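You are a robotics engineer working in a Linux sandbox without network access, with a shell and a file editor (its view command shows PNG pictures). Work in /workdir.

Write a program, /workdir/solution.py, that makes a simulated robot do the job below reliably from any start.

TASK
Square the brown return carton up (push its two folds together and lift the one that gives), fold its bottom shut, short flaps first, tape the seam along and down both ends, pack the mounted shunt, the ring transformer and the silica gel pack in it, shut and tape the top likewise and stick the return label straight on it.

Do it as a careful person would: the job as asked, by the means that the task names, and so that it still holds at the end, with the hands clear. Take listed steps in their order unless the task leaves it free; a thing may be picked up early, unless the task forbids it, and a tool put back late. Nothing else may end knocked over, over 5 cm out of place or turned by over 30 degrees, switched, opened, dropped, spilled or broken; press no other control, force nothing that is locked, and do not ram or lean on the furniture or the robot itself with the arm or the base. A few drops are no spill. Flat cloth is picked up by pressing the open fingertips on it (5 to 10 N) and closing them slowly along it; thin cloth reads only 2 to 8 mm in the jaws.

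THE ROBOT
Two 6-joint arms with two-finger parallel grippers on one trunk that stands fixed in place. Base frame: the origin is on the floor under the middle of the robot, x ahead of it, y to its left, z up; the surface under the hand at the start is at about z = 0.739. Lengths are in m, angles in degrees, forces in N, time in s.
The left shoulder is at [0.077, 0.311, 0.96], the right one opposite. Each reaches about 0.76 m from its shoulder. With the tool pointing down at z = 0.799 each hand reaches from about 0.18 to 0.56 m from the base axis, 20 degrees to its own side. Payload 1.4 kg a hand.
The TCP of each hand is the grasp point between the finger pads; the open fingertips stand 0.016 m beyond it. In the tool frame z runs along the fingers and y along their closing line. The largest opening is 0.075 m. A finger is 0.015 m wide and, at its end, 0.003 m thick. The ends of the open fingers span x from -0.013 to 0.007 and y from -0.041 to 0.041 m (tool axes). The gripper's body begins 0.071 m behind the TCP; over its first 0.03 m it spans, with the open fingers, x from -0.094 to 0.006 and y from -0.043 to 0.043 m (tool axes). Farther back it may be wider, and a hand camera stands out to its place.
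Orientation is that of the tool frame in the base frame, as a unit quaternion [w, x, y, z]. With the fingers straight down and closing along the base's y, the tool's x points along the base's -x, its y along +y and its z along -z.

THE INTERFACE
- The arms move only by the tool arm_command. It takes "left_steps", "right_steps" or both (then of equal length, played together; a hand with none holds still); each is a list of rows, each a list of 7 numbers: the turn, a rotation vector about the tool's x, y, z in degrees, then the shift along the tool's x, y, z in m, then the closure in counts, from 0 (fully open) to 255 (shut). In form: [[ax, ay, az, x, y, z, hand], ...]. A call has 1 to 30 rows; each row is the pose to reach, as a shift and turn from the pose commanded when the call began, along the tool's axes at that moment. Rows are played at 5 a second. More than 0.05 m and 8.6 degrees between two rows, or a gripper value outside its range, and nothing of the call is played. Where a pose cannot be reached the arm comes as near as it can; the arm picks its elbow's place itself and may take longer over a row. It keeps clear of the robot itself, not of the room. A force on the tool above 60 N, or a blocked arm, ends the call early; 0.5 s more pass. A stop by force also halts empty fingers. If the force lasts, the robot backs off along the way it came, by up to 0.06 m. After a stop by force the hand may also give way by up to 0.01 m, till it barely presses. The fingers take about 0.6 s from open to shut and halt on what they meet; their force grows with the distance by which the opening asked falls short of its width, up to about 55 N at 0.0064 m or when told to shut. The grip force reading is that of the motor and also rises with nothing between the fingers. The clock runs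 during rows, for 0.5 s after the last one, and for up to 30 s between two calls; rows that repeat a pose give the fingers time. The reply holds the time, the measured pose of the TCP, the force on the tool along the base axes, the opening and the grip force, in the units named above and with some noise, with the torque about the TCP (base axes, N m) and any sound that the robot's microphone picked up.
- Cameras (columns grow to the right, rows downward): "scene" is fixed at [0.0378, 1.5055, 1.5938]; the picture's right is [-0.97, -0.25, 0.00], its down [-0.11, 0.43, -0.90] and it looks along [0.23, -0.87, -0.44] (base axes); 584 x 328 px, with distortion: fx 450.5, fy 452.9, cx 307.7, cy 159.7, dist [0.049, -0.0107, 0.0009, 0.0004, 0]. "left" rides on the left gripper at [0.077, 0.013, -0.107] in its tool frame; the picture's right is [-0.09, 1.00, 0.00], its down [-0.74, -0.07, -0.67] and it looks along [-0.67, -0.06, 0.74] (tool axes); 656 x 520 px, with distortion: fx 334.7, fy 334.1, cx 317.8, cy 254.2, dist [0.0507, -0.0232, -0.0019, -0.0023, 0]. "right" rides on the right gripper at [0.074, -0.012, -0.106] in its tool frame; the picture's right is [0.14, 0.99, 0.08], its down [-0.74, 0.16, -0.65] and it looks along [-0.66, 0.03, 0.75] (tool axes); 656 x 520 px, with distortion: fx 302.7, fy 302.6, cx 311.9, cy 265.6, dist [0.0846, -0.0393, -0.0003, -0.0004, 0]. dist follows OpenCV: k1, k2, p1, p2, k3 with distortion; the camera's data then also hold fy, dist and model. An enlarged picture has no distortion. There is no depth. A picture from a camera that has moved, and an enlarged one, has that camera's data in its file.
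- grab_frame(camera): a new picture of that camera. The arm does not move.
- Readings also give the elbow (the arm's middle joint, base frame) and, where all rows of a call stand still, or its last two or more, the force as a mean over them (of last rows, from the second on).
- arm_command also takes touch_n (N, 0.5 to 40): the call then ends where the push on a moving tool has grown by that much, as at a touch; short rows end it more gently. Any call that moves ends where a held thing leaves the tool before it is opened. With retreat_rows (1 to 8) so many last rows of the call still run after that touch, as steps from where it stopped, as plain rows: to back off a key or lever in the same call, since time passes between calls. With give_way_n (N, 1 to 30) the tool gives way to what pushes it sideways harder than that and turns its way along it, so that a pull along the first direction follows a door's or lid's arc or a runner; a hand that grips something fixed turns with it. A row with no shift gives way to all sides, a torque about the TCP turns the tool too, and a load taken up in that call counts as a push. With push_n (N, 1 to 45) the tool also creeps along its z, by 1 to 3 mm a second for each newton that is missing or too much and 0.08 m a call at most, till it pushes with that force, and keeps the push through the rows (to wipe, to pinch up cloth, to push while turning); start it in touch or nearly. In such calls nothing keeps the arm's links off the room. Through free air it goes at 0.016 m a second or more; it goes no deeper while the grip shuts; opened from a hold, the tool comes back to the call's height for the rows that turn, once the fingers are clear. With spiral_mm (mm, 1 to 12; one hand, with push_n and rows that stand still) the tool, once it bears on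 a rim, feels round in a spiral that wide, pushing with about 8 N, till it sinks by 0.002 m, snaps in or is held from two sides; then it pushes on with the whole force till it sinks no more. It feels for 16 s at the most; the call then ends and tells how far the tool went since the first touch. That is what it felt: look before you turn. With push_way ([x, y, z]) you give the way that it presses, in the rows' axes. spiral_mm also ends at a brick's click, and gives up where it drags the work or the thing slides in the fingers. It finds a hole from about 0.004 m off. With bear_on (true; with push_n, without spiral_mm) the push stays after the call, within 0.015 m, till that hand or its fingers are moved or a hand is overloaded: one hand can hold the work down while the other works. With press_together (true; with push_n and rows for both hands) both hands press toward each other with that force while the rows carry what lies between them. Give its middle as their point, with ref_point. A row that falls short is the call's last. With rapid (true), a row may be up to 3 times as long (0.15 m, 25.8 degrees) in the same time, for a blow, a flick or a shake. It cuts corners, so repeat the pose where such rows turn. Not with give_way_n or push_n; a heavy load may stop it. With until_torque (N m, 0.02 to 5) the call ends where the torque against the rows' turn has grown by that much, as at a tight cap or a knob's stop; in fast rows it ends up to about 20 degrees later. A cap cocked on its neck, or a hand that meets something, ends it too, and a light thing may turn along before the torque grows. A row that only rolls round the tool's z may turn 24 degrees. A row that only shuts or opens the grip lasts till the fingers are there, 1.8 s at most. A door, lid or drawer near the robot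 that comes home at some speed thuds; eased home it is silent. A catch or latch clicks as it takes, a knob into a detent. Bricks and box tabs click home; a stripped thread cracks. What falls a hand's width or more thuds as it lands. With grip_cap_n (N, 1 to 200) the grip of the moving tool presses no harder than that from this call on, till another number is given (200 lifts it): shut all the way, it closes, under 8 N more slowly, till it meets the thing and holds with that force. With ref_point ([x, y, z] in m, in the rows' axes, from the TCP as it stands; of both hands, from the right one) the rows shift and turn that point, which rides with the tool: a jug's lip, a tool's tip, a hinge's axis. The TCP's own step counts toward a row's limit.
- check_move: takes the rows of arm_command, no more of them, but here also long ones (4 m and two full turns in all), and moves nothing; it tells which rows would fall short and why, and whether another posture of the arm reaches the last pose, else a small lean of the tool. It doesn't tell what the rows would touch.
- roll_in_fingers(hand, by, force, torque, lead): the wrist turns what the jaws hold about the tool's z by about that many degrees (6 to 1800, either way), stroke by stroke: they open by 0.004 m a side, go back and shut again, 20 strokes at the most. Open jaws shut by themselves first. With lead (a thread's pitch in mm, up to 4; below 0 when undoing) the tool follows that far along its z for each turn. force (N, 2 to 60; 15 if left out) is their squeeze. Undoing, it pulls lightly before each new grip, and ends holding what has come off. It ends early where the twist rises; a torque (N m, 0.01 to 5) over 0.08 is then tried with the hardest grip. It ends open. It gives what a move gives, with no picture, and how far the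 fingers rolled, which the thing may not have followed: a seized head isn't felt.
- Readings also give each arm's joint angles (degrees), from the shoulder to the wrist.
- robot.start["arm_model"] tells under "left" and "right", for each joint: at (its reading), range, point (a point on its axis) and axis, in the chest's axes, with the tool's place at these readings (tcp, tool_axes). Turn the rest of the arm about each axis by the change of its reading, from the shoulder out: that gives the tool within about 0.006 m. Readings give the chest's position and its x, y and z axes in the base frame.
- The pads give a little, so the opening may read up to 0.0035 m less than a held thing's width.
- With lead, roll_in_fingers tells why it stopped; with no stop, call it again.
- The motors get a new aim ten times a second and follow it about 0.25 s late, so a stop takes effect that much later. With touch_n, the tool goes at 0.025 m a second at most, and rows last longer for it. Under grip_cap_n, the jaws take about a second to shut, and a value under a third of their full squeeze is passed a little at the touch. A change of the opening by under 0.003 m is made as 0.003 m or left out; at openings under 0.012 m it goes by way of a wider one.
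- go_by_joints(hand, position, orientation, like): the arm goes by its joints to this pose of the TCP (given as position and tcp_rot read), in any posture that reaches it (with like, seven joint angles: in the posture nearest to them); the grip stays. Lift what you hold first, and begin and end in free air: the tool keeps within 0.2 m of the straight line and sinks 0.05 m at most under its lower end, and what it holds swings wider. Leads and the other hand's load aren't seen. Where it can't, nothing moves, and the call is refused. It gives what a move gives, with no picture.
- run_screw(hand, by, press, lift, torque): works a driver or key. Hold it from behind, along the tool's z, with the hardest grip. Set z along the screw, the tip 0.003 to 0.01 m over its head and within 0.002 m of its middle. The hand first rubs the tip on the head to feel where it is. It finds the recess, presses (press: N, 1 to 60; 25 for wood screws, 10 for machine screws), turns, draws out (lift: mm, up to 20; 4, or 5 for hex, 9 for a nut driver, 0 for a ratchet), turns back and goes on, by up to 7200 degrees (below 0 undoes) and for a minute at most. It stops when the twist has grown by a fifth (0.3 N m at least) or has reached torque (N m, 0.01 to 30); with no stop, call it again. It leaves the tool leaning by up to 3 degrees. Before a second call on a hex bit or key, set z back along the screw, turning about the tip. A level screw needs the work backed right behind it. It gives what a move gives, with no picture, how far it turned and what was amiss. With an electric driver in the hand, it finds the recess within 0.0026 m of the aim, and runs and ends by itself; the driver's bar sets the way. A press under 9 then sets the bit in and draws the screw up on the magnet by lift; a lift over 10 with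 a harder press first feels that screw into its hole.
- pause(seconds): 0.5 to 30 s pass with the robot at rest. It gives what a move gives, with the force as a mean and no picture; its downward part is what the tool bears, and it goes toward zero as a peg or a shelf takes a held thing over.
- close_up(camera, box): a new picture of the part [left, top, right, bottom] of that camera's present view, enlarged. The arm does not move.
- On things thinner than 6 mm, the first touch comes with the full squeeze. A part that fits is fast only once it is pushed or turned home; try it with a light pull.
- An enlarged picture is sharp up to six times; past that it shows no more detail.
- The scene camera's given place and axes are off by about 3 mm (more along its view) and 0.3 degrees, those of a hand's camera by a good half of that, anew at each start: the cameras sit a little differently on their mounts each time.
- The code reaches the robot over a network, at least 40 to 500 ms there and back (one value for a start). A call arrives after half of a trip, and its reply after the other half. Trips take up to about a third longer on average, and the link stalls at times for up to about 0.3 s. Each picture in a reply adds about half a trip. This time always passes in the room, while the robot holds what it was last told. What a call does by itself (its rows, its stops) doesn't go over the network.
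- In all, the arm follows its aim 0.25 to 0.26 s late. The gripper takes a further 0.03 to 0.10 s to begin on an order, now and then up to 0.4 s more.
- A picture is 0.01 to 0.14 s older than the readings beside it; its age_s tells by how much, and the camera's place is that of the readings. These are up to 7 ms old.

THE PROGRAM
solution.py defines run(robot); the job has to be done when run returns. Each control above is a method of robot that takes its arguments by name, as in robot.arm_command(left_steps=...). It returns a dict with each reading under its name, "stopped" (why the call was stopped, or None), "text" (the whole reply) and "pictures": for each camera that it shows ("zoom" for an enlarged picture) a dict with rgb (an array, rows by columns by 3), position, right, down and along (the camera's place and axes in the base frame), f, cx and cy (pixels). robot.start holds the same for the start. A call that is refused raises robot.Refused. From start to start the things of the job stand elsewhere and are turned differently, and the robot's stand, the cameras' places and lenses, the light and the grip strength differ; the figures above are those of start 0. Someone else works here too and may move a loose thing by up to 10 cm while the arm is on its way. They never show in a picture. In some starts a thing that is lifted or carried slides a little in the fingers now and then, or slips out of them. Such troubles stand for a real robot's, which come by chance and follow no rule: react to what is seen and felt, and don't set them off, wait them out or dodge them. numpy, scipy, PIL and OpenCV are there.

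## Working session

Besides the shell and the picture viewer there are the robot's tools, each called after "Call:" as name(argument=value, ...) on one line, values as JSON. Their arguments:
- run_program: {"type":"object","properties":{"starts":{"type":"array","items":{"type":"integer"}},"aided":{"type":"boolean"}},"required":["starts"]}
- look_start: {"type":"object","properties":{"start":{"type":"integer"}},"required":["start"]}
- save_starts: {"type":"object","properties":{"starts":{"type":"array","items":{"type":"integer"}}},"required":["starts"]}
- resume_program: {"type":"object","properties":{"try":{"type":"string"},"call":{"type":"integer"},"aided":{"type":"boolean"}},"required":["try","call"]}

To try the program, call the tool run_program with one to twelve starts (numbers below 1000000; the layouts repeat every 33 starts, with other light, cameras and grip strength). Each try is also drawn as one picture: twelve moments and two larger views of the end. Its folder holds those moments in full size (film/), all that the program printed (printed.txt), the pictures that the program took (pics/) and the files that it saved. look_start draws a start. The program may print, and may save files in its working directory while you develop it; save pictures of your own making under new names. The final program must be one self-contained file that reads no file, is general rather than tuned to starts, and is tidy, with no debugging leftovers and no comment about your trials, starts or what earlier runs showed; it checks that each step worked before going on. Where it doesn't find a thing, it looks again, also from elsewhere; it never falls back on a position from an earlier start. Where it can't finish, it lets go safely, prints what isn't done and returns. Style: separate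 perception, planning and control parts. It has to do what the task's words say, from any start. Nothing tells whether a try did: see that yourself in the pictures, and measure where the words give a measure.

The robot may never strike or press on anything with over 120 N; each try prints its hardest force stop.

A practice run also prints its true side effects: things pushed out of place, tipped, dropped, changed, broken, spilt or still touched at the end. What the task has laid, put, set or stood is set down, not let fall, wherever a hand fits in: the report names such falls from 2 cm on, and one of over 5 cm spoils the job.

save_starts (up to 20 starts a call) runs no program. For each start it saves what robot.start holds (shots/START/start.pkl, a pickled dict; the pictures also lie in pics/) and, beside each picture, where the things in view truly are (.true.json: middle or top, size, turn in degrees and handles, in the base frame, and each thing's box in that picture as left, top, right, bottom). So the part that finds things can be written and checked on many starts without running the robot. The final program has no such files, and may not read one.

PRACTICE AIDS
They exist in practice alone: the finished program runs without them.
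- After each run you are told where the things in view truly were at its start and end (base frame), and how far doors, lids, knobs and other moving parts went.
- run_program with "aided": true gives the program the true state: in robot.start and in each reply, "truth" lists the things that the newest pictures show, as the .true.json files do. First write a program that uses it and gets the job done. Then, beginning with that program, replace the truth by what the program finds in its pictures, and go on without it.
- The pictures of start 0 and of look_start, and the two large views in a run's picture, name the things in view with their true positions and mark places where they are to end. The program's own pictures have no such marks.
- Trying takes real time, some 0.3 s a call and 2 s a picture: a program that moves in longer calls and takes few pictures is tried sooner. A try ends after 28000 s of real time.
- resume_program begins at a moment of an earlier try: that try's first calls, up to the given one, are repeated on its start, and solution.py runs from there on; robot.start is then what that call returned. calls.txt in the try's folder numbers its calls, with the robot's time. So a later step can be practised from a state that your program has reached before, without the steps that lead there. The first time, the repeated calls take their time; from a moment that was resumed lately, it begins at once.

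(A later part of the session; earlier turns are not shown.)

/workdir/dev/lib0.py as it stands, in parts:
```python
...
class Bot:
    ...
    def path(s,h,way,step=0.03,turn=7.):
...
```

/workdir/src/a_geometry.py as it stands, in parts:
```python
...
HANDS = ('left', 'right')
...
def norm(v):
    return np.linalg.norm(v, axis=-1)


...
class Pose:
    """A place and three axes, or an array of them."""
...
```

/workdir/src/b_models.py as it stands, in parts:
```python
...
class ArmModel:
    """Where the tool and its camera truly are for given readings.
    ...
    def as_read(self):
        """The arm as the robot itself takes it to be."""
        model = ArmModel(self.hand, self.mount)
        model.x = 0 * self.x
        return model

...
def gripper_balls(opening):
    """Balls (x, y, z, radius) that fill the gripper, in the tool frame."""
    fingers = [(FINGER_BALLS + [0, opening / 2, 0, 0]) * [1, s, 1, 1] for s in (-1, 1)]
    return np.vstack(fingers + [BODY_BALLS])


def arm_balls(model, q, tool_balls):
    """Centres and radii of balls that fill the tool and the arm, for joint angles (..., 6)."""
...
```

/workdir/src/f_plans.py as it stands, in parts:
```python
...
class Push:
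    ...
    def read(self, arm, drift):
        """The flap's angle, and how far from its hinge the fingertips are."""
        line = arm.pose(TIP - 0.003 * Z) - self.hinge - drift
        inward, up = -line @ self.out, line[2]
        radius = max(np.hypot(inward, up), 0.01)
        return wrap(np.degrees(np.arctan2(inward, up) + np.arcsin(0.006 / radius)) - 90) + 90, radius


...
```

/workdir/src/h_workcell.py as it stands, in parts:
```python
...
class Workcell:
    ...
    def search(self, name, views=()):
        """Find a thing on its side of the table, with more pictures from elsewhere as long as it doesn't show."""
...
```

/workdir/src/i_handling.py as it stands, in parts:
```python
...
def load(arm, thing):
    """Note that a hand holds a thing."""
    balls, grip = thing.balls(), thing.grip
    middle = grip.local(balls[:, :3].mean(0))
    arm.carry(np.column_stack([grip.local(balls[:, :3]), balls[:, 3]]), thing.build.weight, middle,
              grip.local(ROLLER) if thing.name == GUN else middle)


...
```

```bash
cd /workdir && cat dev/ko.py; python3 -c "
import pickle
d=pickle.load(open('runs/066_start0/ko.pkl','rb'))
print(len(d))
for s in d[:4]: print(s[0],s[1],s[2],s[3].shape,s[4][:600])
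"
```

```text
def run(robot):
    import pickle
    rng=np.random.default_rng(int(abs(robot.start['left_position'][0])*1e4)); cal=Calibration(robot.start); M={h:cal.arms[h].as_read() for h in HANDS}; out=[]
    def rq(h,n,lo,hi):
        q=rng.uniform(JOINT_LOW+12,JOINT_HIGH-12,(n,6)); p,R=forward(h,q)[:2]; ok=(p>lo).all(1)&(p<hi).all(1)&(R[:,2,2]<.3); q=q[ok]; p,R=p[ok],R[ok]
        q=q[norm(inverse(h,p,R)-q)<.1]; return q[Space(M[h],gripper_balls(.075),UNSEEN,None).clearance(q)>.02]
    def goq(h,q):
        p,R=forward(h,q)[:2]; x,y,z,w=map(float,Rotation.from_matrix(R).as_quat()); robot.go_by_joints(hand=h,position=list(map(float,p)),orientation=[w,x,y,z]); return Pose(p,R)
    H=goq('right',inverse('right',np.array([.3,-.35,1.02]),DOWN)); QR=rq('right',300000,[.25,-.2,.85],[.6,.2,1.25]); QL=rq('left',60000,[.35,-.03,.88],[.55,.1,1.05])
    for i,ql in enumerate(QL[:7]):
        w=.075*(i%2)
        try: goq('left',ql)
        except robot.Refused: continue
        o=robot.arm_command(**{h+'_steps':[[0.]*6+[closure(w)]]*3 for h in HANDS}); L=[a for a in arm_balls(M['left'],ql[None],gripper_balls(w))]
        if abs(np.delete(o['left_joint angles'],2)-ql).max()>8: continue
        g=ball_gaps(arm_balls(M['right'],QR[:2500],gripper_balls(w)),L); Q=QR[:2500][(g>.06)&(g<.1)]; rng.shuffle(Q); n=0
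        for q in Q:
            c,r=arm_balls(M['right'],q[None],gripper_balls(w)); D=norm(c[0][:,None]-L[0][0])-r[:,None]-L[1]; a,b=np.unravel_index(D.argmin(),D.shape)
            P=Pose(*forward('right',q)[:2])+np.outer(np.arange(30)*.004,unit(L[0][0][b]-c[0][a])); qs=inverse('right',P.p,np.broadcast_to(P.R,(30,3,3)))
            if joint_margin(qs).min()<4: continue
            rv=list(map(float,turn_vector(H.R.T@forward('right',q)[1])))
            try: t=robot.check_move(right_steps=[rv+list(map(float,H.local(p)))+[closure(w)] for p in P.p])['text']
            except robot.Refused as e: t='REF'+str(e)
            out.append((ql,np.delete(o['left_joint angles'],2),w,qs,t)); n+=1
            if n>=45: break
    pickle.dump(out,open('ko.pkl','wb')); print(len(out),out[0][-1][:300])
315
[ 58.66257699  17.63331924 111.97020323  14.78301242 112.49601532
 -56.07509886] [ 58.9  16.9 111.4  15.5 111.7 -55.6] 0.0 (30, 6) right hand would fall short: row 17, 18, 19, 20, 21, 22, 23, 24, 25, 26, 27, 28, 29, 30 (row 17: the arm would meet the other arm; short by 0.004 m and 0.0 degrees; no clear posture reaches the last pose from here)
[ 58.66257699  17.63331924 111.97020323  14.78301242 112.49601532
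 -56.07509886] [ 58.9  16.9 111.4  15.5 111.7 -55.6] 0.0 (30, 6) every row is in reach
[ 58.66257699  17.63331924 111.97020323  14.78301242 112.49601532
 -56.07509886] [ 58.9  16.9 111.4  15.5 111.7 -55.6] 0.0 (30, 6) right hand would fall short: row 1, 2, 3, 4, 5, 20, 21, 22, 23, 24, 25, 26, 27, 28, 29, 30 (row 1: joint 4 at its end (1 is at the shoulder); short by 0.506 m and 88.0 degrees; no clear posture reaches the last pose from here; it does with the tool turned by [-30.0, -1.0, 4.0] degrees about the base axes)
[ 58.66257699  17.63331924 111.97020323  14.78301242 112.49601532
 -56.07509886] [ 58.9  16.9 111.4  15.5 111.7 -55.6] 0.0 (30, 6) right hand would fall short: row 23, 24, 25, 26, 27, 28, 29, 30 (row 23: the arm would meet the other arm; short by 0.005 m and 0.0 degrees; no clear posture reaches the last pose from here)
```

```bash
cd /workdir && cat dev/build.sh dev/b.sh; cat dev/d.py | head -60; cat > dev/kofit.py <<'E'
import sys,pickle,re; sys.path.insert(0,'dev')
exec(''.join(open(f).read() for f in sorted(__import__('glob').glob('src/[a-e]_*.py'))))
def load():
    B=[];F=[]
    for s in (0,1):
        for ql,qm,w,qs,t in pickle.load(open(f'runs/066_start{s}/ko.pkl','rb')):
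            m=re.search(r'\(row (\d+): the arm would meet the other arm',t)
            if m and int(m.group(1))>1:
                n=int(m.group(1)); B.append((ql,qm,w,(qs[n-1]+qs[n-2])/2))
            elif 'every row' in t: F.append((ql,qm,w,qs))
    return B,F
if __name__=='__main__':
    B,F=load(); print(len(B),len(F))
    M={h:ArmModel(h,Pose()).as_read() for h in HANDS}
    names=['f%d'%i for i in range(14)]*2+['b']*12+['cyl']*3+['st']*3+['cam']+['j6','ctr','wr','mid','elb','up','fa1','fa2','fa3','fa4']
    import collections
    D=collections.defaultdict(list)
    for ql,qm,w,q in B:
        a=arm_balls(M['left'],ql[None],gripper_balls(w)); b=arm_balls(M['right'],q[None],gripper_balls(w))
        G=norm(a[0][0][:,None]-b[0][0])-a[1][:,None]-b[1]; i,j=np.unravel_index(G.argmin(),G.shape)
        f=lambda n: 'f' if n[0]=='f' and n[1]!='a' else n
        D[tuple(sorted((f(names[i]),f(names[j]))))+(w,)].append(int(G.min()*1e3))
    for k in sorted(D): print(k,sorted(D[k]))
E
python3 dev/kofit.py
```

```text
#!/bin/bash
cd /workdir; cat src/*.py > solution.py; for f in "$@"; do cat $f >> solution.py; done; python3 -m py_compile solution.py && echo built
#!/bin/bash
cd /workdir; dev/build.sh dev/hooks.py dev/e1.py >/dev/null && [ -n "$1" ] && OMP_NUM_THREADS=1 OPENBLAS_NUM_THREADS=1 python3 dev/dry.py "$@"; true
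import sys,glob,json,pickle,time
from PIL import Image
exec(''.join(open(f).read() for f in sorted(glob.glob('/workdir/src/*.py'))))
exec(open('/workdir/dev/hooks.py').read())
def loadpic(f):
    c=json.load(open(f[:-4]+'.json')); c['rgb']=np.array(Image.open(f).convert('RGB')); return c
def save(im,f='/workdir/dev/m.png'): Image.fromarray(im).save(f)
def truth(n):
    T={}
    for f in glob.glob(f'/workdir/shots/{n}/pics/*.true.json'):
        d=json.load(open(f)); d=d.get('things',d) if isinstance(d,dict) else d
        for t in d: T[t['name'].replace('brown return carton ','')]=t
    return T
def mont(ims,cols,sc=1):
    ims=[cv2.resize(i,None,fx=sc,fy=sc,interpolation=cv2.INTER_AREA if sc<1 else cv2.INTER_CUBIC) for i in ims]
    h=max(i.shape[0] for i in ims);w=max(i.shape[1] for i in ims); M=np.zeros((-(-len(ims)//cols)*h,cols*w,3),np.uint8)
    for k,i in enumerate(ims): r,c=divmod(k,cols); M[r*h:r*h+i.shape[0],c*w:c*w+i.shape[1]]=i
    save(M)
def start_views(n):
    class R: start=pickle.load(open(f'/workdir/shots/{n}/start.pkl','rb'))
    b=Control(R); return b,{c:b.view(c,R.start['pictures'][c]) for c in('scene','left','right')}
def rd(n,run='*'): return sorted(glob.glob('/workdir/runs/%s_start%d'%(run,n)))[-1]
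def V(n,k,run='*'):
    "view, believed carton, true carton, true things, arms, things"
    d=undump(sorted(glob.glob('/workdir/runs/%s_start%d/view_%04d.pkl'%(run,n,k)))[-1]); return (fat(d[0]),*d[1:])
def draw(im,v,boxes,col=(0,255,0)):
    for c in boxes.corners():
        if v.depth(c).min()>.02:
            p=v.project(c).astype(int)
            for i,j in itertools.combinations(range(8),2):
                if bin(i^j).count('1')==1 and (i&1 or boxes.H[:,2].max()>.003): cv2.line(im,tuple(map(int,p[i])),tuple(map(int,p[j])),col,1)
    return im
def tag(im,t): im=np.ascontiguousarray(im); cv2.putText(im,str(t),(4,30),0,1,(255,255,0),2); return im
def calls(n,a,b,run='*'):
    for k,st,kw,o in [(l[0],l[2],l[3],l[4]) for l in pickle.load(open(rd(n,run)+'/log.pkl','rb')) if a<=l[0]<=b and 'left_position' in l[4]]:
        print(k,[s for s in st if s not in('_play','move','go','<lambda>')][-1],*['%s %s F%s w%.0f'%(h[0].upper() if h+'_steps' in kw else h[0],(np.array(o[h+'_position'])*1e3).round().astype(int),np.round(o[h+'_force']).astype(int),o[h+'_grip_width']*1e3) for h in HANDS],o.get('heard',''))
def tolds(n,run='*'):
    "call -> (told poses, reply)"
    T={}; out={}
    for k,f,st,kw,o in pickle.load(open(rd(n,run)+'/log.pkl','rb')):
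        if f=='go_by_joints': w,x,y,z=kw['orientation']; T[kw['hand']]=Pose(kw['position'],Rotation.from_quat([x,y,z,w]).as_matrix())
        rows={h:Pose.row([T[h]*Pose(r[3:6],turn_matrix(r[:3])) for r in kw[h+'_steps']]) for h in T if h+'_steps' in kw}
        T.update({h:r[-1] for h,r in rows.items()}); out[k]=(dict(T),o,rows)
    return out
346 236
('b', 'b', 0.0) [-24, -17, -12, -6, 5, 13]
('b', 'cam', 0.0) [-37, -32, -20, -13]
('b', 'ctr', 0.0) [-11, -11, -6, 0, 0]
('b', 'f', 0.0) [-24, -15, -15, -14, -13, -13, -12]
('b', 'f', 0.075) [-14, -13, -11, -10]
('b', 'fa1', 0.0) [-6, 2]
('b', 'fa2', 0.0) [7]
('b', 'fa3', 0.0) [-9, -7]
('b', 'j6', 0.0) [-13, -12, -12, -12, -8, -8, -7, -3, 1, 2, 2, 4, 5, 6, 6, 7, 8, 8, 9, 9, 9, 10, 10, 11, 11, 11, 11, 12, 12]
('b', 'mid', 0.0) [-5, -2, 11]
('b', 'wr', 0.0) [-5, -1, 3, 6, 9]
('cam', 'ctr', 0.0) [-24]
('cam', 'f', 0.075) [-35, -28, -17]
('cam', 'fa1', 0.0) [-16, -16]
('cam', 'fa1', 0.075) [3]
('cam', 'fa2', 0.075) [-27, -23, -19, -16]
('cam', 'fa3', 0.0) [-23, -12]
('cam', 'fa4', 0.075) [-2]
('cam', 'j6', 0.0) [-30, -28, -26, -24, -24, -23, -23, -21, -16, -15, -15, -14, -12, -12, -10, -10, -9, -9, -9, -7, -7, -7, -7, -6, -6, -4, -3, -3, -2, 0, 0, 1, 1, 2, 2, 2, 3, 4, 5, 9, 10]
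('cam', 'j6', 0.075) [-23, -23, -19, -19, -3, -1, 0, 1, 1, 1, 3, 11]
('cam', 'mid', 0.0) [-13, 4]
('cam', 'wr', 0.0) [-10, -9, -7, -6, -1]
('cam', 'wr', 0.075) [-8]
('ctr', 'f', 0.0) [-9, -8, -7, -7]
('ctr', 'f', 0.075) [-6, -6, -5, -4, -2]
('ctr', 'fa2', 0.0) [-16]
('ctr', 'j6', 0.0) [-2, 1, 8, 11]
('ctr', 'mid', 0.0) [2]
('elb', 'f', 0.0) [4, 31]
('f', 'f', 0.0) [-22, 5]
('f', 'f', 0.075) [-16, -14]
('f', 'fa1', 0.0) [-3, 0]
('f', 'fa1', 0.075) [-5, -3]
('f', 'fa2', 0.0) [-10, -9, -9, -8, 5]
('f', 'fa2', 0.075) [-8]
('f', 'fa3', 0.0) [-8, -5]
('f', 'fa3', 0.075) [-5]
('f', 'fa4', 0.075) [8]
('f', 'j6', 0.0) [-12, -12, -11, -10, -10, -9, -9, -9, -9, -8, -8, -7, -7, -7, -6, -6, -5, -5, -5, -4, -3, -2, -2, -1, 0, 0, 1, 1, 3, 5, 7, 7, 8, 8, 9, 9, 9, 10, 10, 10, 10, 10, 11, 11, 11, 12, 12, 12, 12, 13, 13, 14, 14, 14, 15, 16, 16, 16]
('f', 'j6', 0.075) [-14, -14, -13, -13, -12, -11, -11, -11, -10, -10, -10, -10, -9, -9, -9, -8, -8, -8, -7, -7, -6, -6, -6, -5, -3, -3, -2, 0, 1, 3, 4, 5, 6, 7, 7, 8, 8, 9, 9, 9, 10, 10, 10, 11, 11, 11, 11, 11, 11, 12, 12, 13, 13, 13, 14, 14, 14, 14, 15, 16, 18]
('f', 'mid', 0.0) [1, 2, 3, 6, 9]
('f', 'mid', 0.075) [-4, 2, 2, 4]
('f', 'up', 0.0) [-8]
('f', 'up', 0.075) [0]
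('f', 'wr', 0.0) [2, 4, 5, 5, 6, 6, 8, 8, 12]
('f', 'wr', 0.075) [6, 6, 8, 8, 9, 10, 10, 10]
('fa1', 'j6', 0.0) [3, 10]
('fa2', 'wr', 0.0) [-3, 0]
('fa4', 'j6', 0.0) [21]
('fa4', 'j6', 0.075) [7]
('j6', 'j6', 0.0) [2, 3]
('j6', 'j6', 0.075) [-3]
('j6', 'up', 0.0) [24]
('j6', 'wr', 0.0) [12, 12, 17, 18, 19, 23]
('j6', 'wr', 0.075) [9, 10, 12, 14, 14]
```

```bash
cd /workdir && cat src/i_*.py src/j_*.py src/k_*.py
```

```text
# ======================================================================== control: handling loose things


def load(arm, thing):
    """Note that a hand holds a thing."""
    balls, grip = thing.balls(), thing.grip
    middle = grip.local(balls[:, :3].mean(0))
    arm.carry(np.column_stack([grip.local(balls[:, :3]), balls[:, 3]]), thing.build.weight, middle,
              grip.local(ROLLER) if thing.name == GUN else middle)


def holds(cell, thing):
    """Tell by the fingers' opening whether a thing is in the hand. If not, it is taken to lie below."""
    arm = cell.bot[thing.hand]
    if 0.7 * thing.width() < arm.opening < thing.width() + 0.012:
        return True
    if thing.grip is not None:
        pose = arm.pose * thing.grip.inverse()
        thing.pose = Pose([*pose.p[:2], thing.home.p[2]], rot(Z, heading(pose.R[:, 0])))
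    thing.grip, thing.lost = None, True
    arm.carry()
    return False


def check_hold(cell, thing):
    if not holds(cell, thing):
        raise Failure('the %s is not in the hand' % thing.name)


def pick(cell, thing, grips, k):
    """Take a thing from the table. Tells whether it still lay where it was expected."""
    bot, hand = cell.bot, thing.hand
    bot.grip(hand, closure(grips.opening))
    cell.travel(hand, thing.pose * grips.taken[k] + 0.07 * Z)
    if not cell.glance(thing):
        cell.see(thing)
        return False
    pose = thing.pose * grips.taken[k]
    bot.go(hand, pose + 0.04 * Z, pose, pace=0.01)
    bot.settle(hand)
    bot.grip(hand, SHUT, thing.build.squeeze)
    check_hold(cell, thing)
    thing.grip = grips.held[k]
    load(bot[hand], thing)
    bot.go(hand, pose + 0.07 * Z, pace=0.01)
    check_hold(cell, thing)
    return True


def set_down(cell, thing, pose, way_out, gap):
    """Lower what a hand holds till it rests, open by a gap and draw back."""
    bot, hand = cell.bot, thing.hand
    check_hold(cell, thing)
    bot.go(hand, pose + 0.003 * Z, pace=0.008)
    bot[hand].carry()
    bot.go(hand, pose)
    bot.grip(hand, closure(bot[hand].opening + gap))
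    thing.pose, thing.grip = pose * thing.grip.inverse(), None
    bot.go(hand, *way_out)


def put(cell, thing, place):
    pose = place * thing.grip
    cell.travel(thing.hand, pose + 0.06 * Z)
    set_down(cell, thing, pose, [pose + 0.07 * Z], 0.025)


def slide(cell, hand, way, force):
    cell.bot.grip(hand, SHUT)
    cell.travel(hand, way[0])
    cell.bot.go(hand, way[1], Step(way[1], force=-force * Z), way[2], Step(way[2], force=0 * Z), way[3], pace=0.008)
    return way[2].p - way[1].p


def pull(cell, thing, force=3.0):
    thing.pose = thing.pose + slide(cell, thing.hand, plan_pull(cell, thing, force), force)
    cell.see(thing)


def make_ready(cell, thing, grips, wanted, zone=Boxes()):
    """Bring a thing to lie outside a zone and so that one of the wanted grips can take it. Gives that grip."""
    for _ in range(6):
        now = grip_scores(cell, thing, grips)
        if np.isfinite((now + wanted).max()) and not in_zone(thing, zone):
            return (now + wanted).argmax()
        if np.isfinite(now.max()):
            k, place = plan_parking(cell, thing, grips, now, wanted, zone)
            if pick(cell, thing, grips, k):
                put(cell, thing, place)
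        else:
            pull(cell, thing)
    raise Failure('the %s cannot be brought within reach' % thing.name)


def fetch(cell, thing, grips, wanted):
    """Take a thing with one of the wanted grips, and give that."""
    for _ in range(3):
        k = make_ready(cell, thing, grips, wanted)
        if pick(cell, thing, grips, k):
            return k
    raise Failure('the %s does not stay in its place' % thing.name)


def clear_zone(cell, zone):
    """Move the goods and the gun out of a zone."""
    for thing in sorted(cell.things.values(), key=lambda t: norm(t.pose.p - arm_base(t.hand))):
        if thing.name != LABEL and in_zone(thing, zone):
            grips = Grips(thing)
            make_ready(cell, thing, grips, upright_scores(grips), zone)


def let_go(cell):
    """Stop pressing, draw both hands back and put down what they hold."""
    bot = cell.bot
    bot.pause(1.0)
    held = [thing for thing in cell.things.values() if thing.grip is not None and holds(cell, thing)]
    busy = [arm for arm in bot.arms.values() if not arm.idle]
    for arm in busy:
        arm.bearing, arm.aim = False, np.clip(arm.q, JOINT_LOW + 1, JOINT_HIGH - 1)
    if busy:
        bot.move({arm.hand: [Step(arm.goal, force=0 * Z)] for arm in busy})
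    for arm in busy:
        if all(thing.hand != arm.hand for thing in held):
            arm.carry()
            bot.grip(arm.hand, min(arm.grip, closure(arm.opening + 0.025)))
        bot.go(arm.hand, plan_retreat(cell, arm.hand))
        arm.idle = True
    for thing in held:
        put(cell, thing, plan_putting(cell, thing))
        bot[thing.hand].idle = True


def look_anew(cell):
    if cell.things:
        cell.see_carton()
    for thing in cell.things.values():
        if thing.lost:
            cell.see(thing)


# ======================================================================== control: working on the carton

CARTON_WEIGHT = 1.3


def approach(cell, hand, pose, opening):
    """Bring a hand to the carton with its fingers this far apart."""
    cell.bot.grip(hand, closure(opening))
    cell.travel(hand, pose)
    cell.check_carton(hand)


def drag_flat(cell, target, force=5.0):
    bot, carton = cell.bot, cell.carton
    turn = wrap(heading(target.pose.R[:, 0]) - heading(carton.pose.R[:, 0]))
    share = min(1, 50 / max(abs(turn), 1))
    place = carton.middle + share * (target.middle - carton.middle)
    ways = plan_drag(cell, place, share * turn, force)
    for hand, way in ways.items():
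        approach(cell, hand, way[0], 0)
    bot.move({hand: [way[1], Step(way[1], force=-force * Z), *way[2:6], Step(way[5], force=0 * Z), way[6]]
              for hand, way in ways.items()}, pace=0.008)
    cell.expect(carton.moved(carton.slide(place, share * turn)))


def lay_flat_ready(cell):
    """Make room, and slide the flat carton to where both hands can square it."""
    target = plan_flat_place(cell)
    for _ in range(5):
        clear_zone(cell, flat_zone(cell.carton, target) + work_zone(cell))
        near = norm(cell.carton.middle - target.middle) < 0.025 and cell.carton.pose.angle_to(target.pose) < 10
        if near and squaring_margin(cell, cell.carton) > 4:
            return
        drag_flat(cell, target)
    raise Failure('the flat carton does not slide into place')


def open_walls(cell):
    """The left fingertip stops the carton while the right one pushes the far fold toward it and lifts it."""
    bot, carton = cell.bot, cell.carton
    stop, lifter = plan_squaring(carton)
    inward = carton.pose.R[:, 1]
    for hand, pose, opening in (('right', lifter, FULL_OPENING), ('left', stop, 0)):
        bot[hand].carry()
        approach(cell, hand, pose + 0.04 * Z, opening)
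    cell.doubts = [Carton(carton.pose, opening) for opening in (30, 60, 85)]
    bot.go('left', stop, pace=0.006)
    bot.settle('left')
    bot.go('left', stop + 0.014 * inward, pace=0.003)
    bot.touch('left', unit(0.4 * inward - Z), 0.03)
    bot['left'].bearing = True
    bot.go('left', Step(bot['left'].pose, force=-11 * Z))
    bot.go('right', lifter, pace=0.006)
    bot.settle('right')
    bot.go('right', *fold_arc(carton, lifter, [1.3]), pace=0.003, hold=2)
    bot.go('right', *fold_arc(carton, lifter, range(5, 21, 3)), pace=0.004, hold=0)
    bot.go('right', *fold_arc(carton, lifter, range(23, 141, 3)), pace=0.009, hold=12)
    bot.go('right', *fold_arc(carton, lifter, range(137, 66, -4)), pace=0.012)
    bot.go('left', Step(bot['left'].goal, force=0 * Z))
    bot['left'].bearing = False
    bot.move({'left': [bot['left'].goal - 0.04 * inward + 0.03 * Z], 'right': [bot['right'].goal + 0.02 * (Z + carton.pose.R[:, 0])]})
    cell.expect(cell.doubts[-1])


def square_up(cell):
    if cell.carton.opening < 20:
        lay_flat_ready(cell)
        open_walls(cell)
    if cell.carton.opening < 65:
        raise Failure('the carton did not open')


def pinch(cell, hand, way, opening):
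    """Take a flap between the fingers."""
    approach(cell, hand, way[0], opening)
    cell.bot.go(hand, way[1], pace=0.009)
    if cell.bot.grip(hand, SHUT) < 0.0012:
        raise Failure('the fingers missed the flap')


def carry_by_flap(cell, hand, way, motion, weight):
    """Pinch a flap, take the carton along a way and let go."""
    bot, arm, before = cell.bot, cell.bot[hand], cell.carton
    cell.rest(OTHER[hand])
    pinch(cell, hand, way, 0.042)
    arm.carry(weight=weight, middle=way[1].local(before.middle))
    cell.doubts = [before.moved(motion)]
    bot.go(hand, *way[2:-2], pace=0.012)
    bot.go(hand, way[-2], pace=0.006)
    arm.carry()
    bot.go(hand, way[-2])
    bot.grip(hand, closure(0.032))
    bot.go(hand, way[-1])
    cell.expect(cell.doubts[0])


def tip_over(cell, force=5.0):
    bot, before = cell.bot, cell.carton
    plans, left, motion = plan_tip_over(cell, force)
    for hand, (way, pad) in plans.items():
        bot[hand].carry(point=pad)
        approach(cell, hand, way[0], FULL_OPENING)
    for hand, (way, _) in plans.items():
        bot.settle(hand, way[1] + 0.005 * SIDE[hand] * left)
    cell.doubts = [before.moved(motion).resting(cell.table)]
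    for stages, share, pace in (([1], 0, .01), ([1], 1, .01), ([2], 1, .008), ([3, 4, 5, 6], 1, .012), ([7], 1, .006), ([7, 8], 0, .015)):
        bot.move({hand: [Step(way[k], force=-SIDE[hand] * share * force * left + 0.5 * Z * (1 < k < 5)) for k in stages]
                  for hand, (way, _) in plans.items()}, pace=pace)
    cell.expect(cell.doubts[0])


def set_up(cell, end, yaw):
    """Stand the carton on the work spot, with this end up and its seam at this heading."""
    place = cell.spot + TAPING_SHIFT * (yaw == ASLANT)
    for _ in range(5):
        carton = cell.carton
        for arm in cell.bot.arms.values():
            arm.carry()
        if carton.upper_end is None:
            carry_by_flap(cell, *plan_stand_up(cell, end, (yaw, yaw - 10, yaw + 15, yaw + 30, yaw + 45, yaw + 60)), CARTON_WEIGHT)
        elif carton.upper_end != end:
            tip_over(cell)
        elif norm((carton.middle - place)[:2]) > 0.027 or abs(wrap(heading(carton.pose.R[:, 0]) - yaw, 180)) > 6:
            lifted = not cell.packed
            carry_by_flap(cell, *plan_turn(cell, place, yaw, 0.018 * lifted), CARTON_WEIGHT * lifted)
        else:
            return
    raise Failure('the carton does not stand where it should')


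def bend(cell, hand, push, force, limit=16.0):
    """Fold a flap with as much force as it turns out to need, crease it and let it come back. The other hand holds against."""
    bot, arm, holder = cell.bot, cell.bot[hand], cell.bot[OTHER[hand]]
    arm.carry(point=TIP)
    start = push.stages()[1][0]
    approach(cell, hand, start.pose, FULL_OPENING * (1 - start.grip / SHUT))
    held_at, held_goal, press, aim = holder.pose(TIP), holder.goal, holder.force, push.first + 15

    def go(*rows):
        steps = [push.step(*row) for row in rows]
        bot.move({hand: steps, holder.hand: [Step(held_goal, force=press - step.force * [1, 1, 0]) for step in steps]}, pace=0.008)

    go((push.first,), (aim, 0.8 * force, push.first + 5))
    for _ in range(20):
        angle, radius = push.read(arm, (holder.pose(TIP) - held_at) * [1, 1, 0])
        if angle > push.last - 7 or radius < 0.025 or force >= limit:
            break
        force = float(np.clip(force + 0.13 * (aim - angle), 2, limit))
        aim = min(angle + 17, push.last)
        go(((angle + aim) / 2, force, angle), (aim, force, (angle + aim) / 2))
    bot.pause(2.5)
    go(*[(a, share * force, a) for a, share in zip(np.linspace(1, 0.55, 6) * aim, (.7, .5, .35, .2, 0, 0))])
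    bot.go(hand, arm.goal + 0.03 * Z)


def fold_short_flaps(cell, end):
    """One hand holds the near long flap while the other folds; first the flap whose push squares the walls."""
    for _ in range(4):
        set_up(cell, end, ACROSS)
        carton = cell.carton
        first = (carton.side(-X, (0, 2)) + (1 if carton.opening < 90 else 3)) % 4
        sides = [side for side in (first, 4 - first) if carton.upper_flaps()[side] < 70]
        if not sides:
            return
        hand, push, way = plan_short_flap(cell, sides[0])
        pinch(cell, OTHER[hand], way, 0.04)
        cell.bot[OTHER[hand]].carry(point=way[1].local(push.hinge + 0.04 * Z))
        bend(cell, hand, push, 5.0)
        cell.bot[OTHER[hand]].carry()
        cell.bot.grip(OTHER[hand], closure(0.035))
        cell.bot.go(OTHER[hand], way[0])
        cell.expect(Carton(carton.pose, 88, carton.folded(sides[:1], 88).flaps))
    raise Failure('the short flaps do not stay folded')


def fold_long_flaps(cell, end):
    """One hand backs the opposite wall while the other folds; first the far flap."""
    for _ in range(4):
        if cell.carton.standing_sides():
            set_up(cell, end, ASLANT)
        carton = cell.carton
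        far = carton.side(X + Y, (0, 2))
        sides = [side for side in (far, 2 - far) if carton.upper_flaps()[side] < 42]
        if not sides:
            return
        hand, push, way = plan_long_flap(cell, sides[0])
        approach(cell, OTHER[hand], way[0], LONG_FLAP_OPENINGS[OTHER[hand]])
        cell.bot.settle(OTHER[hand], way[1])
        cell.bot.go(OTHER[hand], way[2])
        bend(cell, hand, push, 6.0)
        cell.bot.go(OTHER[hand], Step(way[1], force=0 * Z), way[0])
        cell.expect(carton.folded(sides[:1], 52))
    raise Failure('the long flaps do not stay folded')


def hold_shut(cell, force=15.0):
    bot = cell.bot
    opening = np.clip(WIDTH + 0.03 - 2 * FLAP * sind(cell.carton.upper_flaps()[::2].min()), 0.06, FULL_OPENING)
    bot['left'].carry(point=TIP)
    way = plan_hold(cell, opening, force)
    approach(cell, 'left', way[0], opening)
    bot.settle('left')
    for pose, share in ((way[1], 0.3), (way[2], 0.7), (way[2], 1)):
        bot.go('left', Step(pose, force=-share * force * Z), pace=0.006)
    if bot['left'].pose.p[2] > way[2].p[2] + 0.015:
        raise Failure('the flaps do not go down')
    cell.carton, cell.doubts = cell.carton.folded(range(4), 90), [cell.carton]


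class Taping:
    """Guides the gun's roller in the seam's frame, while the left hand holds against its push."""

    def __init__(self, cell, gun):
        self.cell, self.bot, self.gun = cell, cell.bot, gun
        self.seam, self.offset, self.force = seam_of(cell.carton), np.zeros(3), 0.0

    def roll(self, x, z, tilt, way=np.zeros(3), tries=3):
        """Go to a place, pressing one way; with more than one try, correct what is left across that way."""
        arm, left, free = self.bot['right'], self.bot['left'], way == 0
        force = self.force * self.seam.R @ way
        for _ in range(tries):
            ways = {'right': [Step(self.seam * (gun_at(x, z, tilt) + self.offset * free) * self.gun.grip, force=force)]}
            if norm((left.force + force)[:2]) > 0.1:
                ways['left'] = [Step(left.goal, force=left.force * Z - force * [1, 1, 0])]
            self.bot.move(ways, pace=0.005)
            error = ([x, 0, z] - self.seam.local(arm.pose(arm.point))) * free
            if norm(error) < 0.004 or tries == 1:
                break
            self.offset = np.clip(self.offset + 0.7 * error, -0.02, 0.02)
        check_hold(self.cell, self.gun)

    def press(self, x, z, tilt, way):
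        """Press harder and harder till the tape is heard to come off the roll."""
        self.bot.sounds = ''
        for self.force in (5.0, 6.5, 8.0):
            self.roll(x, z, tilt, way, 1)
            if 'rip' in self.bot.sounds:
                break
        self.force += 1

    def round_edge(self, *places):
        """The roller eases off and goes round an edge in the air."""
        self.roll(*places[0], tries=1)
        self.offset = np.zeros(3)
        for place in places[1:]:
            self.roll(*place, tries=3 if place is places[-1] else 1)

    def up_the_wall(self):
        self.cell.travel('right', self.seam * gun_at(-.155, -.05, 0) * self.gun.grip)
        self.roll(-.133, -TAPE_DOWN, 0)
        self.press(-.125, -TAPE_DOWN, 0, X)
        self.roll(-.125, -.014, 0, X)
        self.round_edge((-.126, -.014, 0), (-.132, .018, 0), (-.1, .016, 0))
        self.press(-.1, .011, 0, -Z)
        self.roll(-.04, .011, 0, -Z, 1)

    def along_the_seam(self):
        self.roll(.06, .011, 20, -Z)
        self.roll(.098, .011, 20, -Z)

    def down_the_wall(self):
        self.round_edge((.098, .012, 20), (.11, .022, FAR_TILT), (.136, .018, FAR_TILT), (.132, -.016, FAR_TILT))
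        self.press(.125, -.016, FAR_TILT, -X)
        self.roll(.125, -TAPE_DOWN, FAR_TILT, -X)

    def cut(self):
        self.bot.sounds = ''
        for tilt in (41, 36, 31, 26, 21):
            self.roll(.125, -TAPE_DOWN, tilt, -X, 1)
            if 'snap' in self.bot.sounds:
                break
        self.roll(.125, -TAPE_DOWN, 36, tries=1)
        self.roll(.15, -.05, 40, tries=1)


def lift_off(cell, hand, shift):
    cell.bot.go(hand, Step(cell.bot[hand].goal, force=0 * Z), cell.bot[hand].goal + shift)


def steady(cell, pose, force=13.0):
    """The left fingertip holds the carton down."""
    cell.travel('left', pose + 0.04 * Z)
    cell.bot.go('left', pose + 0.005 * Z)
    cell.bot.settle('left')
    cell.bot.go('left', Step(pose, force=-3 * Z), Step(pose, force=-force * Z))


def is_taped(cell, views):
    seam, along = seam_of(cell.carton), np.linspace(-1, 1, 12)
    views = views + [cell.watch('right', seam([-.11, 0, -.02]), 0.3, seam.R @ [-.7, .4, .6])]
    stretches = [vectors(0.1 * along, 0, 0.001)] + [vectors(s * (LENGTH / 2 + CARD), 0, 0.012 * along - 0.024) for s in (-1, 1)]
    shares = [taped_share(views, cell.carton, seam(points + 0.012 * Y)) for points in stretches]
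    return cell.carton.upper_flaps()[::2].min() > 80 and all(share is None or share > 0.7 for share in shares)


def tape_seam(cell):
    bot, gun = cell.bot, cell.things[GUN]
    grips = Grips(gun)
    fetch(cell, gun, grips, taping_scores(grips))
    hold_shut(cell)
    taping = Taping(cell, gun)
    steadying = plan_steady(cell, taping.seam, gun.grip, 13.0)
    taping.up_the_wall()
    lift_off(cell, 'left', taping.seam.R @ [0.04, 0, 0.04])
    bot.grip('left', SHUT)
    cell.rest('left')
    taping.along_the_seam()
    steady(cell, steadying)
    taping.down_the_wall()
    taping.cut()
    lift_off(cell, 'left', 0.04 * Z)
    cell.rest('left')
    put(cell, gun, plan_putting(cell, gun))
    if not is_taped(cell, cell.see_carton()):
        raise Failure('the tape does not cover the seam')


# ======================================================================== the job


def pack(cell, name):
    bot, thing, hand = cell.bot, cell.things[name], BUILDS[name].hand
    set_up(cell, TOP, PACKING)
    grips = Grips(thing)
    scores, poses = plan_packing(cell, thing, grips)
    pose = poses[fetch(cell, thing, grips, np.where(scores > scores.max() - 1.2, 2 * scores, -np.inf))]
    way = plan_descent(cell, hand, pose, thing.width() + 0.01)
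    cell.travel(hand, way[0])
    cell.check_carton(hand)
    check_hold(cell, thing)
    bot.go(hand, *way[1:-1], pace=0.01)
    set_down(cell, thing, pose, way[-2::-1], 0.01)
    cell.packed[name] = cell.things.pop(name).boxes().at(cell.carton.pose.inverse())
    cell.see_carton()


def stick_label(cell):
    bot, label, hand = cell.bot, cell.things[LABEL], BUILDS[LABEL].hand
    bot[hand].carry()
    cell.see(label)
    plan = LabelPlan(cell, label)
    at = label.pose * plan.pinch
    bot.grip(hand, closure(0.03))
    cell.travel(hand, at * Pose(-0.04 * Z))
    bot.go(hand, at, pace=0.008)
    bot.settle(hand)
    bot.grip(hand, SHUT)
    bot.go(hand, at + 0.1 * Z, pace=0.006)
    cell.rest(OTHER[hand])
    way = plan.laying()
    bot[hand].carry(plan.balls())
    cell.travel(hand, way[0])
    bot[hand].carry()
    bot.settle(hand)
    bot.go(hand, *way[1:], pace=0.006)
    bot.go(hand, *[Step(plan.parting(*stage), grip=closure(stage[3])) for stage in plan.PARTING], pace=0.006, hold=3)
    bot.go(hand, bot[hand].goal + 0.06 * Z, pace=0.006)
    cell.see_carton()
    press_label(cell, plan.place)


def press_label(cell, place, force=4.0):
    for arm in cell.bot.arms.values():
        arm.carry(point=TIP)
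    hand, dabs = plan_dabs(cell, place, force)
    approach(cell, hand, dabs[0], 0)
    for dab in dabs[1:-1]:
        cell.bot.go(hand, dab + 0.012 * Z, dab, Step(dab, force=-force * Z), Step(dab, force=0 * Z), dab + 0.012 * Z, pace=0.008)
    cell.bot.go(hand, dabs[-1])
    cell.see_carton()


def put_gun_back(cell, force=6.0):
    """Lay the gun where it was found, after sliding the carton out of the way if need be."""
    gun, carton = cell.things[GUN], cell.carton
    if norm(gun.pose.p - gun.home.p) > 0.02 or gun.pose.angle_to(gun.home) > 15:
        lack = 0.1 - carton.panels.distance(gun.home(gun.balls()[:, :3])).min()
        if lack > 0.02:
            way = plan_slide(cell, 'left', 'carton', seam_of(carton).p + 0.003 * Z, np.outer([lack + 0.02], Y), [0], force)
            cell.expect(carton.moved(Pose(slide(cell, 'left', way, force))))
        grips = Grips(gun)
        wanted, places = plan_return(cell, gun, grips)
        put(cell, gun, places[fetch(cell, gun, grips, wanted)])
    cell.rest(*HANDS)


STEPS = (('find the things', Workcell.survey),
         ('square the carton up', square_up),
         ('fold the short bottom flaps', fold_short_flaps, BOTTOM),
         ('fold the long bottom flaps', fold_long_flaps, BOTTOM),
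         ('tape the bottom', tape_seam),
         ('turn the carton over', set_up, TOP, PACKING),
         *(('pack the ' + name, pack, name) for name in GOODS),
         ('fold the short top flaps', fold_short_flaps, TOP),
         ('fold the long top flaps', fold_long_flaps, TOP),
         ('tape the top', tape_seam),
         ('stick the label on', stick_label),
         ('put the tape gun back', put_gun_back))


def attempt(cell, name, step, *arguments):
    """Do one step. After a failure let go, look anew and try again. Tells whether it was done."""
    for k in range(4):
        try:
            if k:
                let_go(cell)
                look_anew(cell)
            step(cell, *arguments)
            return True
        except (Failure, cell.bot.robot.Refused) as failure:
            print('Trouble while trying to %s: %s.' % (name, failure))
    return False


def run(robot):
    cell = Workcell(robot)
    for k, step in enumerate(STEPS):
        if not attempt(cell, *step):
            attempt(cell, 'let go', let_go)
            print('Not done: %s.' % ', '.join(name for name, *_ in STEPS[k:]))
            return
    print('The carton is packed, taped and labelled.')
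```

```bash
cd /workdir && cat dev/hooks.py dev/e1.py
```

```text
# ---- dev hooks
import pickle, io, os, time, traceback, sys
np.set_printoptions(precision=3,suppress=True,linewidth=190)
DRY=__name__=='sol'; CELL=[None]; RESUME={}; STOP_AFTER=99; LIMIT=1e9; SNAP=set(); TRIES=None; KEEP=[]
def log(*a):
    spy=CELL[0].bot.robot
    with open('log.txt','a') as f: print('%d t%.0f'%(spy.n,spy.time),*a,file=f)
class Spy:
    def __init__(s,robot):
        s.r=robot; s.start=robot.start; s.Refused=robot.Refused; s.truth={}; s.fresh={}; s.n=0; s.log=[]; s.time=0; s.said={}; s.note(robot.start)
        s.scene=robot.start.get('pictures',{}).get('scene')
    def note(s,o):
        if o.get('truth') is not None and o.get('pictures'):
            s.fresh={t['name'].replace('brown return carton ',''):dict(t,n=s.n) for t in o['truth']}; s.truth.update(s.fresh)
        s.time=o.get('time',s.time)
        if not s.n: return o
        for k in o:
            if k not in('text','pictures','truth','stopped') and not k.startswith(('left_','right_','chest','time','arm_model','taken')) and 'allow a turn' not in k and 'of its own' not in k and 'stopped in row' not in k and 'stops so far' not in k: log('NOTE',k[:100],str(o[k])[:120])
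        if o.get('stopped'): log('STOP',o['stopped'][:150])
        return o
    def __getattr__(s,k):
        f=getattr(s.r,k)
        def g(**kw):
            if s.time>LIMIT: raise RuntimeError('time limit')
            s.n+=1; o=s.note(f(**kw)); s.log.append((s.n,k,[x.name for x in traceback.extract_stack() if x.name not in('g','w','run','attempt')][-7:],kw,{a:b for a,b in o.items() if a not in('pictures','truth')})); return o
        return g
class _P(pickle.Pickler):
    def persistent_id(s,o):
        if isinstance(o,Spy): return '@robot'
        if isinstance(o,Build): return '#'+[k for k,b in BUILDS.items() if b is o][0]
        if isinstance(o,type) and globals().get(o.__name__) is o and o.__module__==Spy.__module__: return o.__name__
def dump(o,name):
    with open(name,'wb') as f: _P(f).dump(o)
def undump(path,spy=None):
    class U(pickle.Unpickler):
        def persistent_load(s,k): return spy if k=='@robot' else BUILDS[k[1:]] if k[0]=='#' else globals()[k]
    return U(open(path,'rb')).load()
def checkpoint(cell,k):
    spy=cell.bot.robot; cell.bot.pause(0.5); dump((cell,k,spy.truth,spy.n,spy.scene),'%d.ckpt'%k)
    pickle.dump(spy.log,open('log.pkl','wb'))
    with open('ckpts.txt','a') as f: print(k,spy.n,spy.time,*cell.bot['left'].q,*cell.bot['right'].q,file=f)
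PANEL_NAMES=['brown return carton','right wall','back wall','left wall']+[w+' '+e+' flap' for e in('bottom','top') for w in('front','right','back','left')]
TRUE_NAME={GUN:'red tape gun'}
def true_carton(cell,since=0):
    spy=cell.bot.robot; F={k:t for k,t in spy.truth.items() if t['n']>=since}
    ks=[i for i,k in enumerate(PANEL_NAMES) if k in F]
    if len(ks)<3: return None
    op=[F[k]['now'] if k!='back wall' else 180-F[k]['now'] for k in PANEL_NAMES[1:4] if k in F]; op=op[0] if op else spy.truth['left wall']['now']
    fl=np.array([spy.truth.get(k,{}).get('now',0.) for k in PANEL_NAMES[4:]]); A=carton_panels(op,fl).C[ks]; B=np.array([F[PANEL_NAMES[i]]['centre'] for i in ks])
    R=Rotation.align_vectors(B-B.mean(0),A-A.mean(0))[0].as_matrix()
    return Carton(getattr(cell,'gauge',Pose())*Pose(B.mean(0)-R@A.mean(0),R),op,fl)
def true_thing(cell,name,since=0):
    T=cell.bot.robot.truth.get(TRUE_NAME.get(name,name))
    if not T or T['n']<since: return None
    P=getattr(cell,'gauge',Pose())*Pose(T['centre'],rot(Z,T['yaw']))
    return P*Pose(-.008*Y) if name==RING else P
def cs(c): return '%s yaw %.0f up %s op %.0f fl %s'%(c.middle.round(3),heading(c.pose.R[:,0]),c.upper_end,c.opening,c.flaps.round().astype(int))
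def cerr(c,t): return 'no truth' if t is None else 'ERR %s r %s op %.1f fl %s'%(((c.middle-t.middle)*1e3).round().astype(int),turn_vector(c.pose.R@t.pose.R.T).round(1),c.opening-t.opening,(c.flaps-t.flaps).round().astype(int))
def terr(cell,name,pose,since):
    t=true_thing(cell,name,since); return 'no truth' if t is None else 'ERR %s %.1f'%(((pose.p-t.p)*1e3).round()[:2],wrap(heading(pose.R[:,0])-heading(t.R[:,0]),180 if name in(SHUNT,SILICA) else 360))
def slim(v): return dict(camera=v.camera,jpg=cv2.imencode('.png',v.rgb)[1],f=v.f,c=v.c,dist=v.dist,pose=v.pose,free=cv2.imencode('.png',v.free)[1],grey=v.grey,tint=v.tint,joints=v.joints)
def fat(d):
    v=View(d['camera'],dict(rgb=cv2.imdecode(d['jpg'],1),f=d['f'][0],fy=d['f'][1],cx=d['c'][0],cy=d['c'][1],dist=d['dist']),d['pose'],d['joints']); v.free=cv2.imdecode(d['free'],0); v.balance(d['grey'],d['tint']); return v
def snap(tag,at=None,r=.25,cam='scene'):
    cell=CELL[0]; spy=cell.bot.robot
    if DRY: return
    if cam=='scene':
        c=spy.scene; v=View('scene',c,camera_pose(c)); p=cell.carton.middle+.03*Z if at is None else at; H,W=c['rgb'].shape[:2]
        u,w=v.project(p); k=min(W/2-1,(H/2-1)/.7,c['f']/v.depth(p)*r); u=np.clip(u,k,W-1-k); w=np.clip(w,k*.7,H-1-k*.7)
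        o=spy.close_up(camera='scene',box=[int(a) for a in(u-k,w-k*.7,u+k,w+k*.7)])['pictures']['zoom']
    else: o=spy.grab_frame(camera=cam)['pictures'][cam]
    cv2.imwrite('snap_%04d_%s.jpg'%(spy.n,tag),o['rgb'][...,::-1]); t=true_carton(cell,spy.n); log('SNAP',tag,cs(t) if t else '')
def spy_on(owner,name,after=None,before=None):
    f=owner[name] if isinstance(owner,dict) else getattr(owner,name)
    def w(*a,**k):
        n=CELL[0].bot.robot.n+1
        if before: before(*a,**k)
        try: r=f(*a,**k)
        except Failure as e: log('FAIL',name,e); raise
        if after: after(r,n,*a,**k)
        if name in SNAP: snap(name)
        return r
    if isinstance(owner,dict): owner[name]=w
    else: setattr(owner,name,w)
def install():
    G=globals()
    def looked(v,n,bot,cam,box=None):
        v.n=n
        if not DRY: dump((slim(v),CELL[0].carton,true_carton(CELL[0],n),{k:true_thing(CELL[0],k,n) for k in BUILDS},{h:(bot[h].pose,bot[h].opening) for h in HANDS},CELL[0].things),'view_%04d.pkl'%n)
    spy_on(Control,'look',looked)
    def gauge(r,n,cell,*a):
        cell.gauge=Pose(); t=true_carton(cell)
        if t: cell.gauge=cell.carton.pose*t.pose.inverse()
        log('CAL',len(cell.bot.calibration.sightings),cell.bot.calibration.solve(cell.carton.pose)[1].round(1),cerr(cell.carton,t))
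    if not DRY: spy_on(Workcell,'calibrate',gauge)
    spy_on(Workcell,'lay_out',lambda r,n,c,d,h,l:log('DESK',d.p,heading(d.R[:,0]),h,'leaflet',l.p))
    spy_on(G,'find_flat_carton',lambda r,n,*a:log('FLAT',r and cerr(Carton(r),true_carton(CELL[0]))))
    spy_on(G,'fit_carton',lambda r,n,views,*a,**k:log('FIT',[v.n for v in views],'%.2f/%d'%(r[1].share,r[1].count),cerr(r[0],true_carton(CELL[0],views[0].n))))
    spy_on(Workcell,'see_carton',lambda r,n,c,*a,**k:log('CARTON',cs(c.carton)))
    def sighted(tag,name,s,views): log(tag,name,[v.n for v in views[-2:]],s and '%s %.0f m %.2f v %.2f s %.2f %s'%(s.pose.p[:2],heading(s.pose.R[:,0]),s.match,s.visible,s.scale,terr(CELL[0],name,s.pose,0)))
    spy_on(G,'find_thing',lambda r,n,name,views,*a:name==FLAT or sighted('FIND',name,r,views))
    spy_on(G,'confirm_thing',lambda r,n,t,v:sighted('GLANCE',t.name,r,[v]))
    spy_on(G,'taped_share',lambda r,n,*a:log('TAPED',r))
    spy_on(Control,'grip',lambda r,n,b,h,v,*a:v==SHUT and r>.001 and log('GRIP',h,r))
    spy_on(G,'best_of',lambda r,n,p,what:log('PLAN',what,r[0].margins[0].round(),[x for x in r[1:] if isinstance(x,str)]))
    spy_on(G,'best_pair',lambda r,n,o,*a:log('PAIR',traceback.extract_stack()[-3].name,*[o[h].margins[r[h]].round() for h in HANDS],'gap %.0f'%(1e3*o['right'].gap)))
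    spy_on(G,'plan_parking',lambda r,n,c,t,*a:log('PARK',t.name,r[1].p[:2],round(heading(r[1].R[:,0]))))
    def descent(r,n,c,h,pose,w):
        f=carton_floor(c); t=[t for t in c.things.values() if t.grip is not None][0]; P=pose*t.grip.inverse(); b=t.balls(); ce,ra=arm_balls(c.bot[h].model,c.bot[h].model.joints(r),gripper_balls(w))
        log('PACK',f.local(P.p)*1e3,'z',pose.R[:,2]@f.R,'tilt %.0f beside %.0f'%(np.degrees(np.arccos(min(1,P.R[2,2]))),1e3*min(1,(c.contents().distance(P(b[:,:3]))-b[:,3]).min())),'gaps',(1e3*(carton_walls(c).distance(ce)-ra).min(1)).round(),'m %.0f'%joint_margin(c.bot[h].model.joints(r)).min())
    spy_on(G,'plan_descent',descent)
    spy_on(G,'plan_flat_place',lambda r,n,c:log('FLATPLACE',c.carton.pose.p[:2],round(heading(c.carton.pose.R[:,0])),r.pose.p[:2],round(heading(r.pose.R[:,0]))))
    if not DRY: spy_on(Push,'read',lambda r,n,p,arm,d:log(' push',arm.hand,'%.0f r %.0f F %.1f'%(r[0],r[1]*1e3,norm(arm.force)),np.round(np.multiply(d,1e3))))
    def rolled(r,n,t,*a,**k): arm=t.bot['right']; log(' roll',a[:3],(t.seam.local(arm.pose(arm.point))*1e3).round(),(arm.exerted()@t.seam.R).round(1))
    if not DRY: spy_on(Taping,'roll',rolled)
    for name in 'pick put pull drag_flat open_walls carry_by_flap tip_over bend hold_shut steady set_down let_go press_label pinch approach'.split():
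        spy_on(G,name,before=None if name in('pinch','approach') else lambda *a,name=name,**k:log('>'+name,*[x.name if isinstance(x,Thing) else x for x in a if isinstance(x,(str,Thing))]))
    for name in('up_the_wall','along_the_seam','down_the_wall','cut'): spy_on(Taping,name)
def run(robot):
    spy=Spy(robot); first=0; t0=time.time(); cell=None
    if robot.start['time']>1:
        q=np.concatenate([inverse(h,read_pose(robot.start,h).p,read_pose(robot.start,h).R) for h in HANDS]); import glob
        c=[(norm(np.array(l.split()[3:],float)-q)+abs(float(l.split()[2])-robot.start['time'])/50,f[:-9]+l.split()[0]+'.ckpt') for f in sorted(glob.glob('/workdir/runs/*/ckpts.txt')) for l in open(f)]
        cell,first,truth,spy.n,spy.scene=undump(min(c)[1],spy); spy.truth={**truth,**spy.truth}; cell.bot._take(robot.start); print('RESUME',min(c))
    CELL[0]=cell=cell or Workcell(spy); install(); extra(cell)
    try:
        for k in range(first,min(len(STEPS),STOP_AFTER+1)):
            log('=====',k,STEPS[k][0])
            if not attempt(cell,*STEPS[k]):
                print('FAILED',k,STEPS[k][0]); attempt(cell,'let go',let_go)
                if k not in(6,7,8,12): break
            checkpoint(cell,k+1)
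        else: print('DONE')
    except Exception as e:
        print('ERROR',repr(e),[(f.name,f.lineno) for f in traceback.extract_tb(e.__traceback__) if f.name!='w'][1:9])
    print('real %.0f cpu %.0f'%(time.time()-t0,time.process_time())); pickle.dump(spy.log,open('log.pkl','wb'))
def extra(cell): pass



LIMIT=2900
SNAP={'open_walls','hold_shut','up_the_wall','down_the_wall','cut','set_down','bend','tip_over'}
def extra(cell):
    def held(tag):
        def f(r,n,*a,**k):
            for t in cell.things.values():
                if t.grip is not None: snap('held_'+tag+'_'+t.name.split()[0],cam=t.hand)
        return f
    spy_on(globals(),'pick',held('pick')); spy_on(globals(),'hold_shut',held('hold')); spy_on(Taping,'cut',held('cut')); spy_on(globals(),'load',held('load'))
    def went(r,n,b,h,*a,**k):
        if traceback.extract_stack()[-3].name=='stick_label': snap('lab',cam=h); snap('labs',at=b[h].pose.p,r=.15)
    spy_on(Control,'go',went)
```

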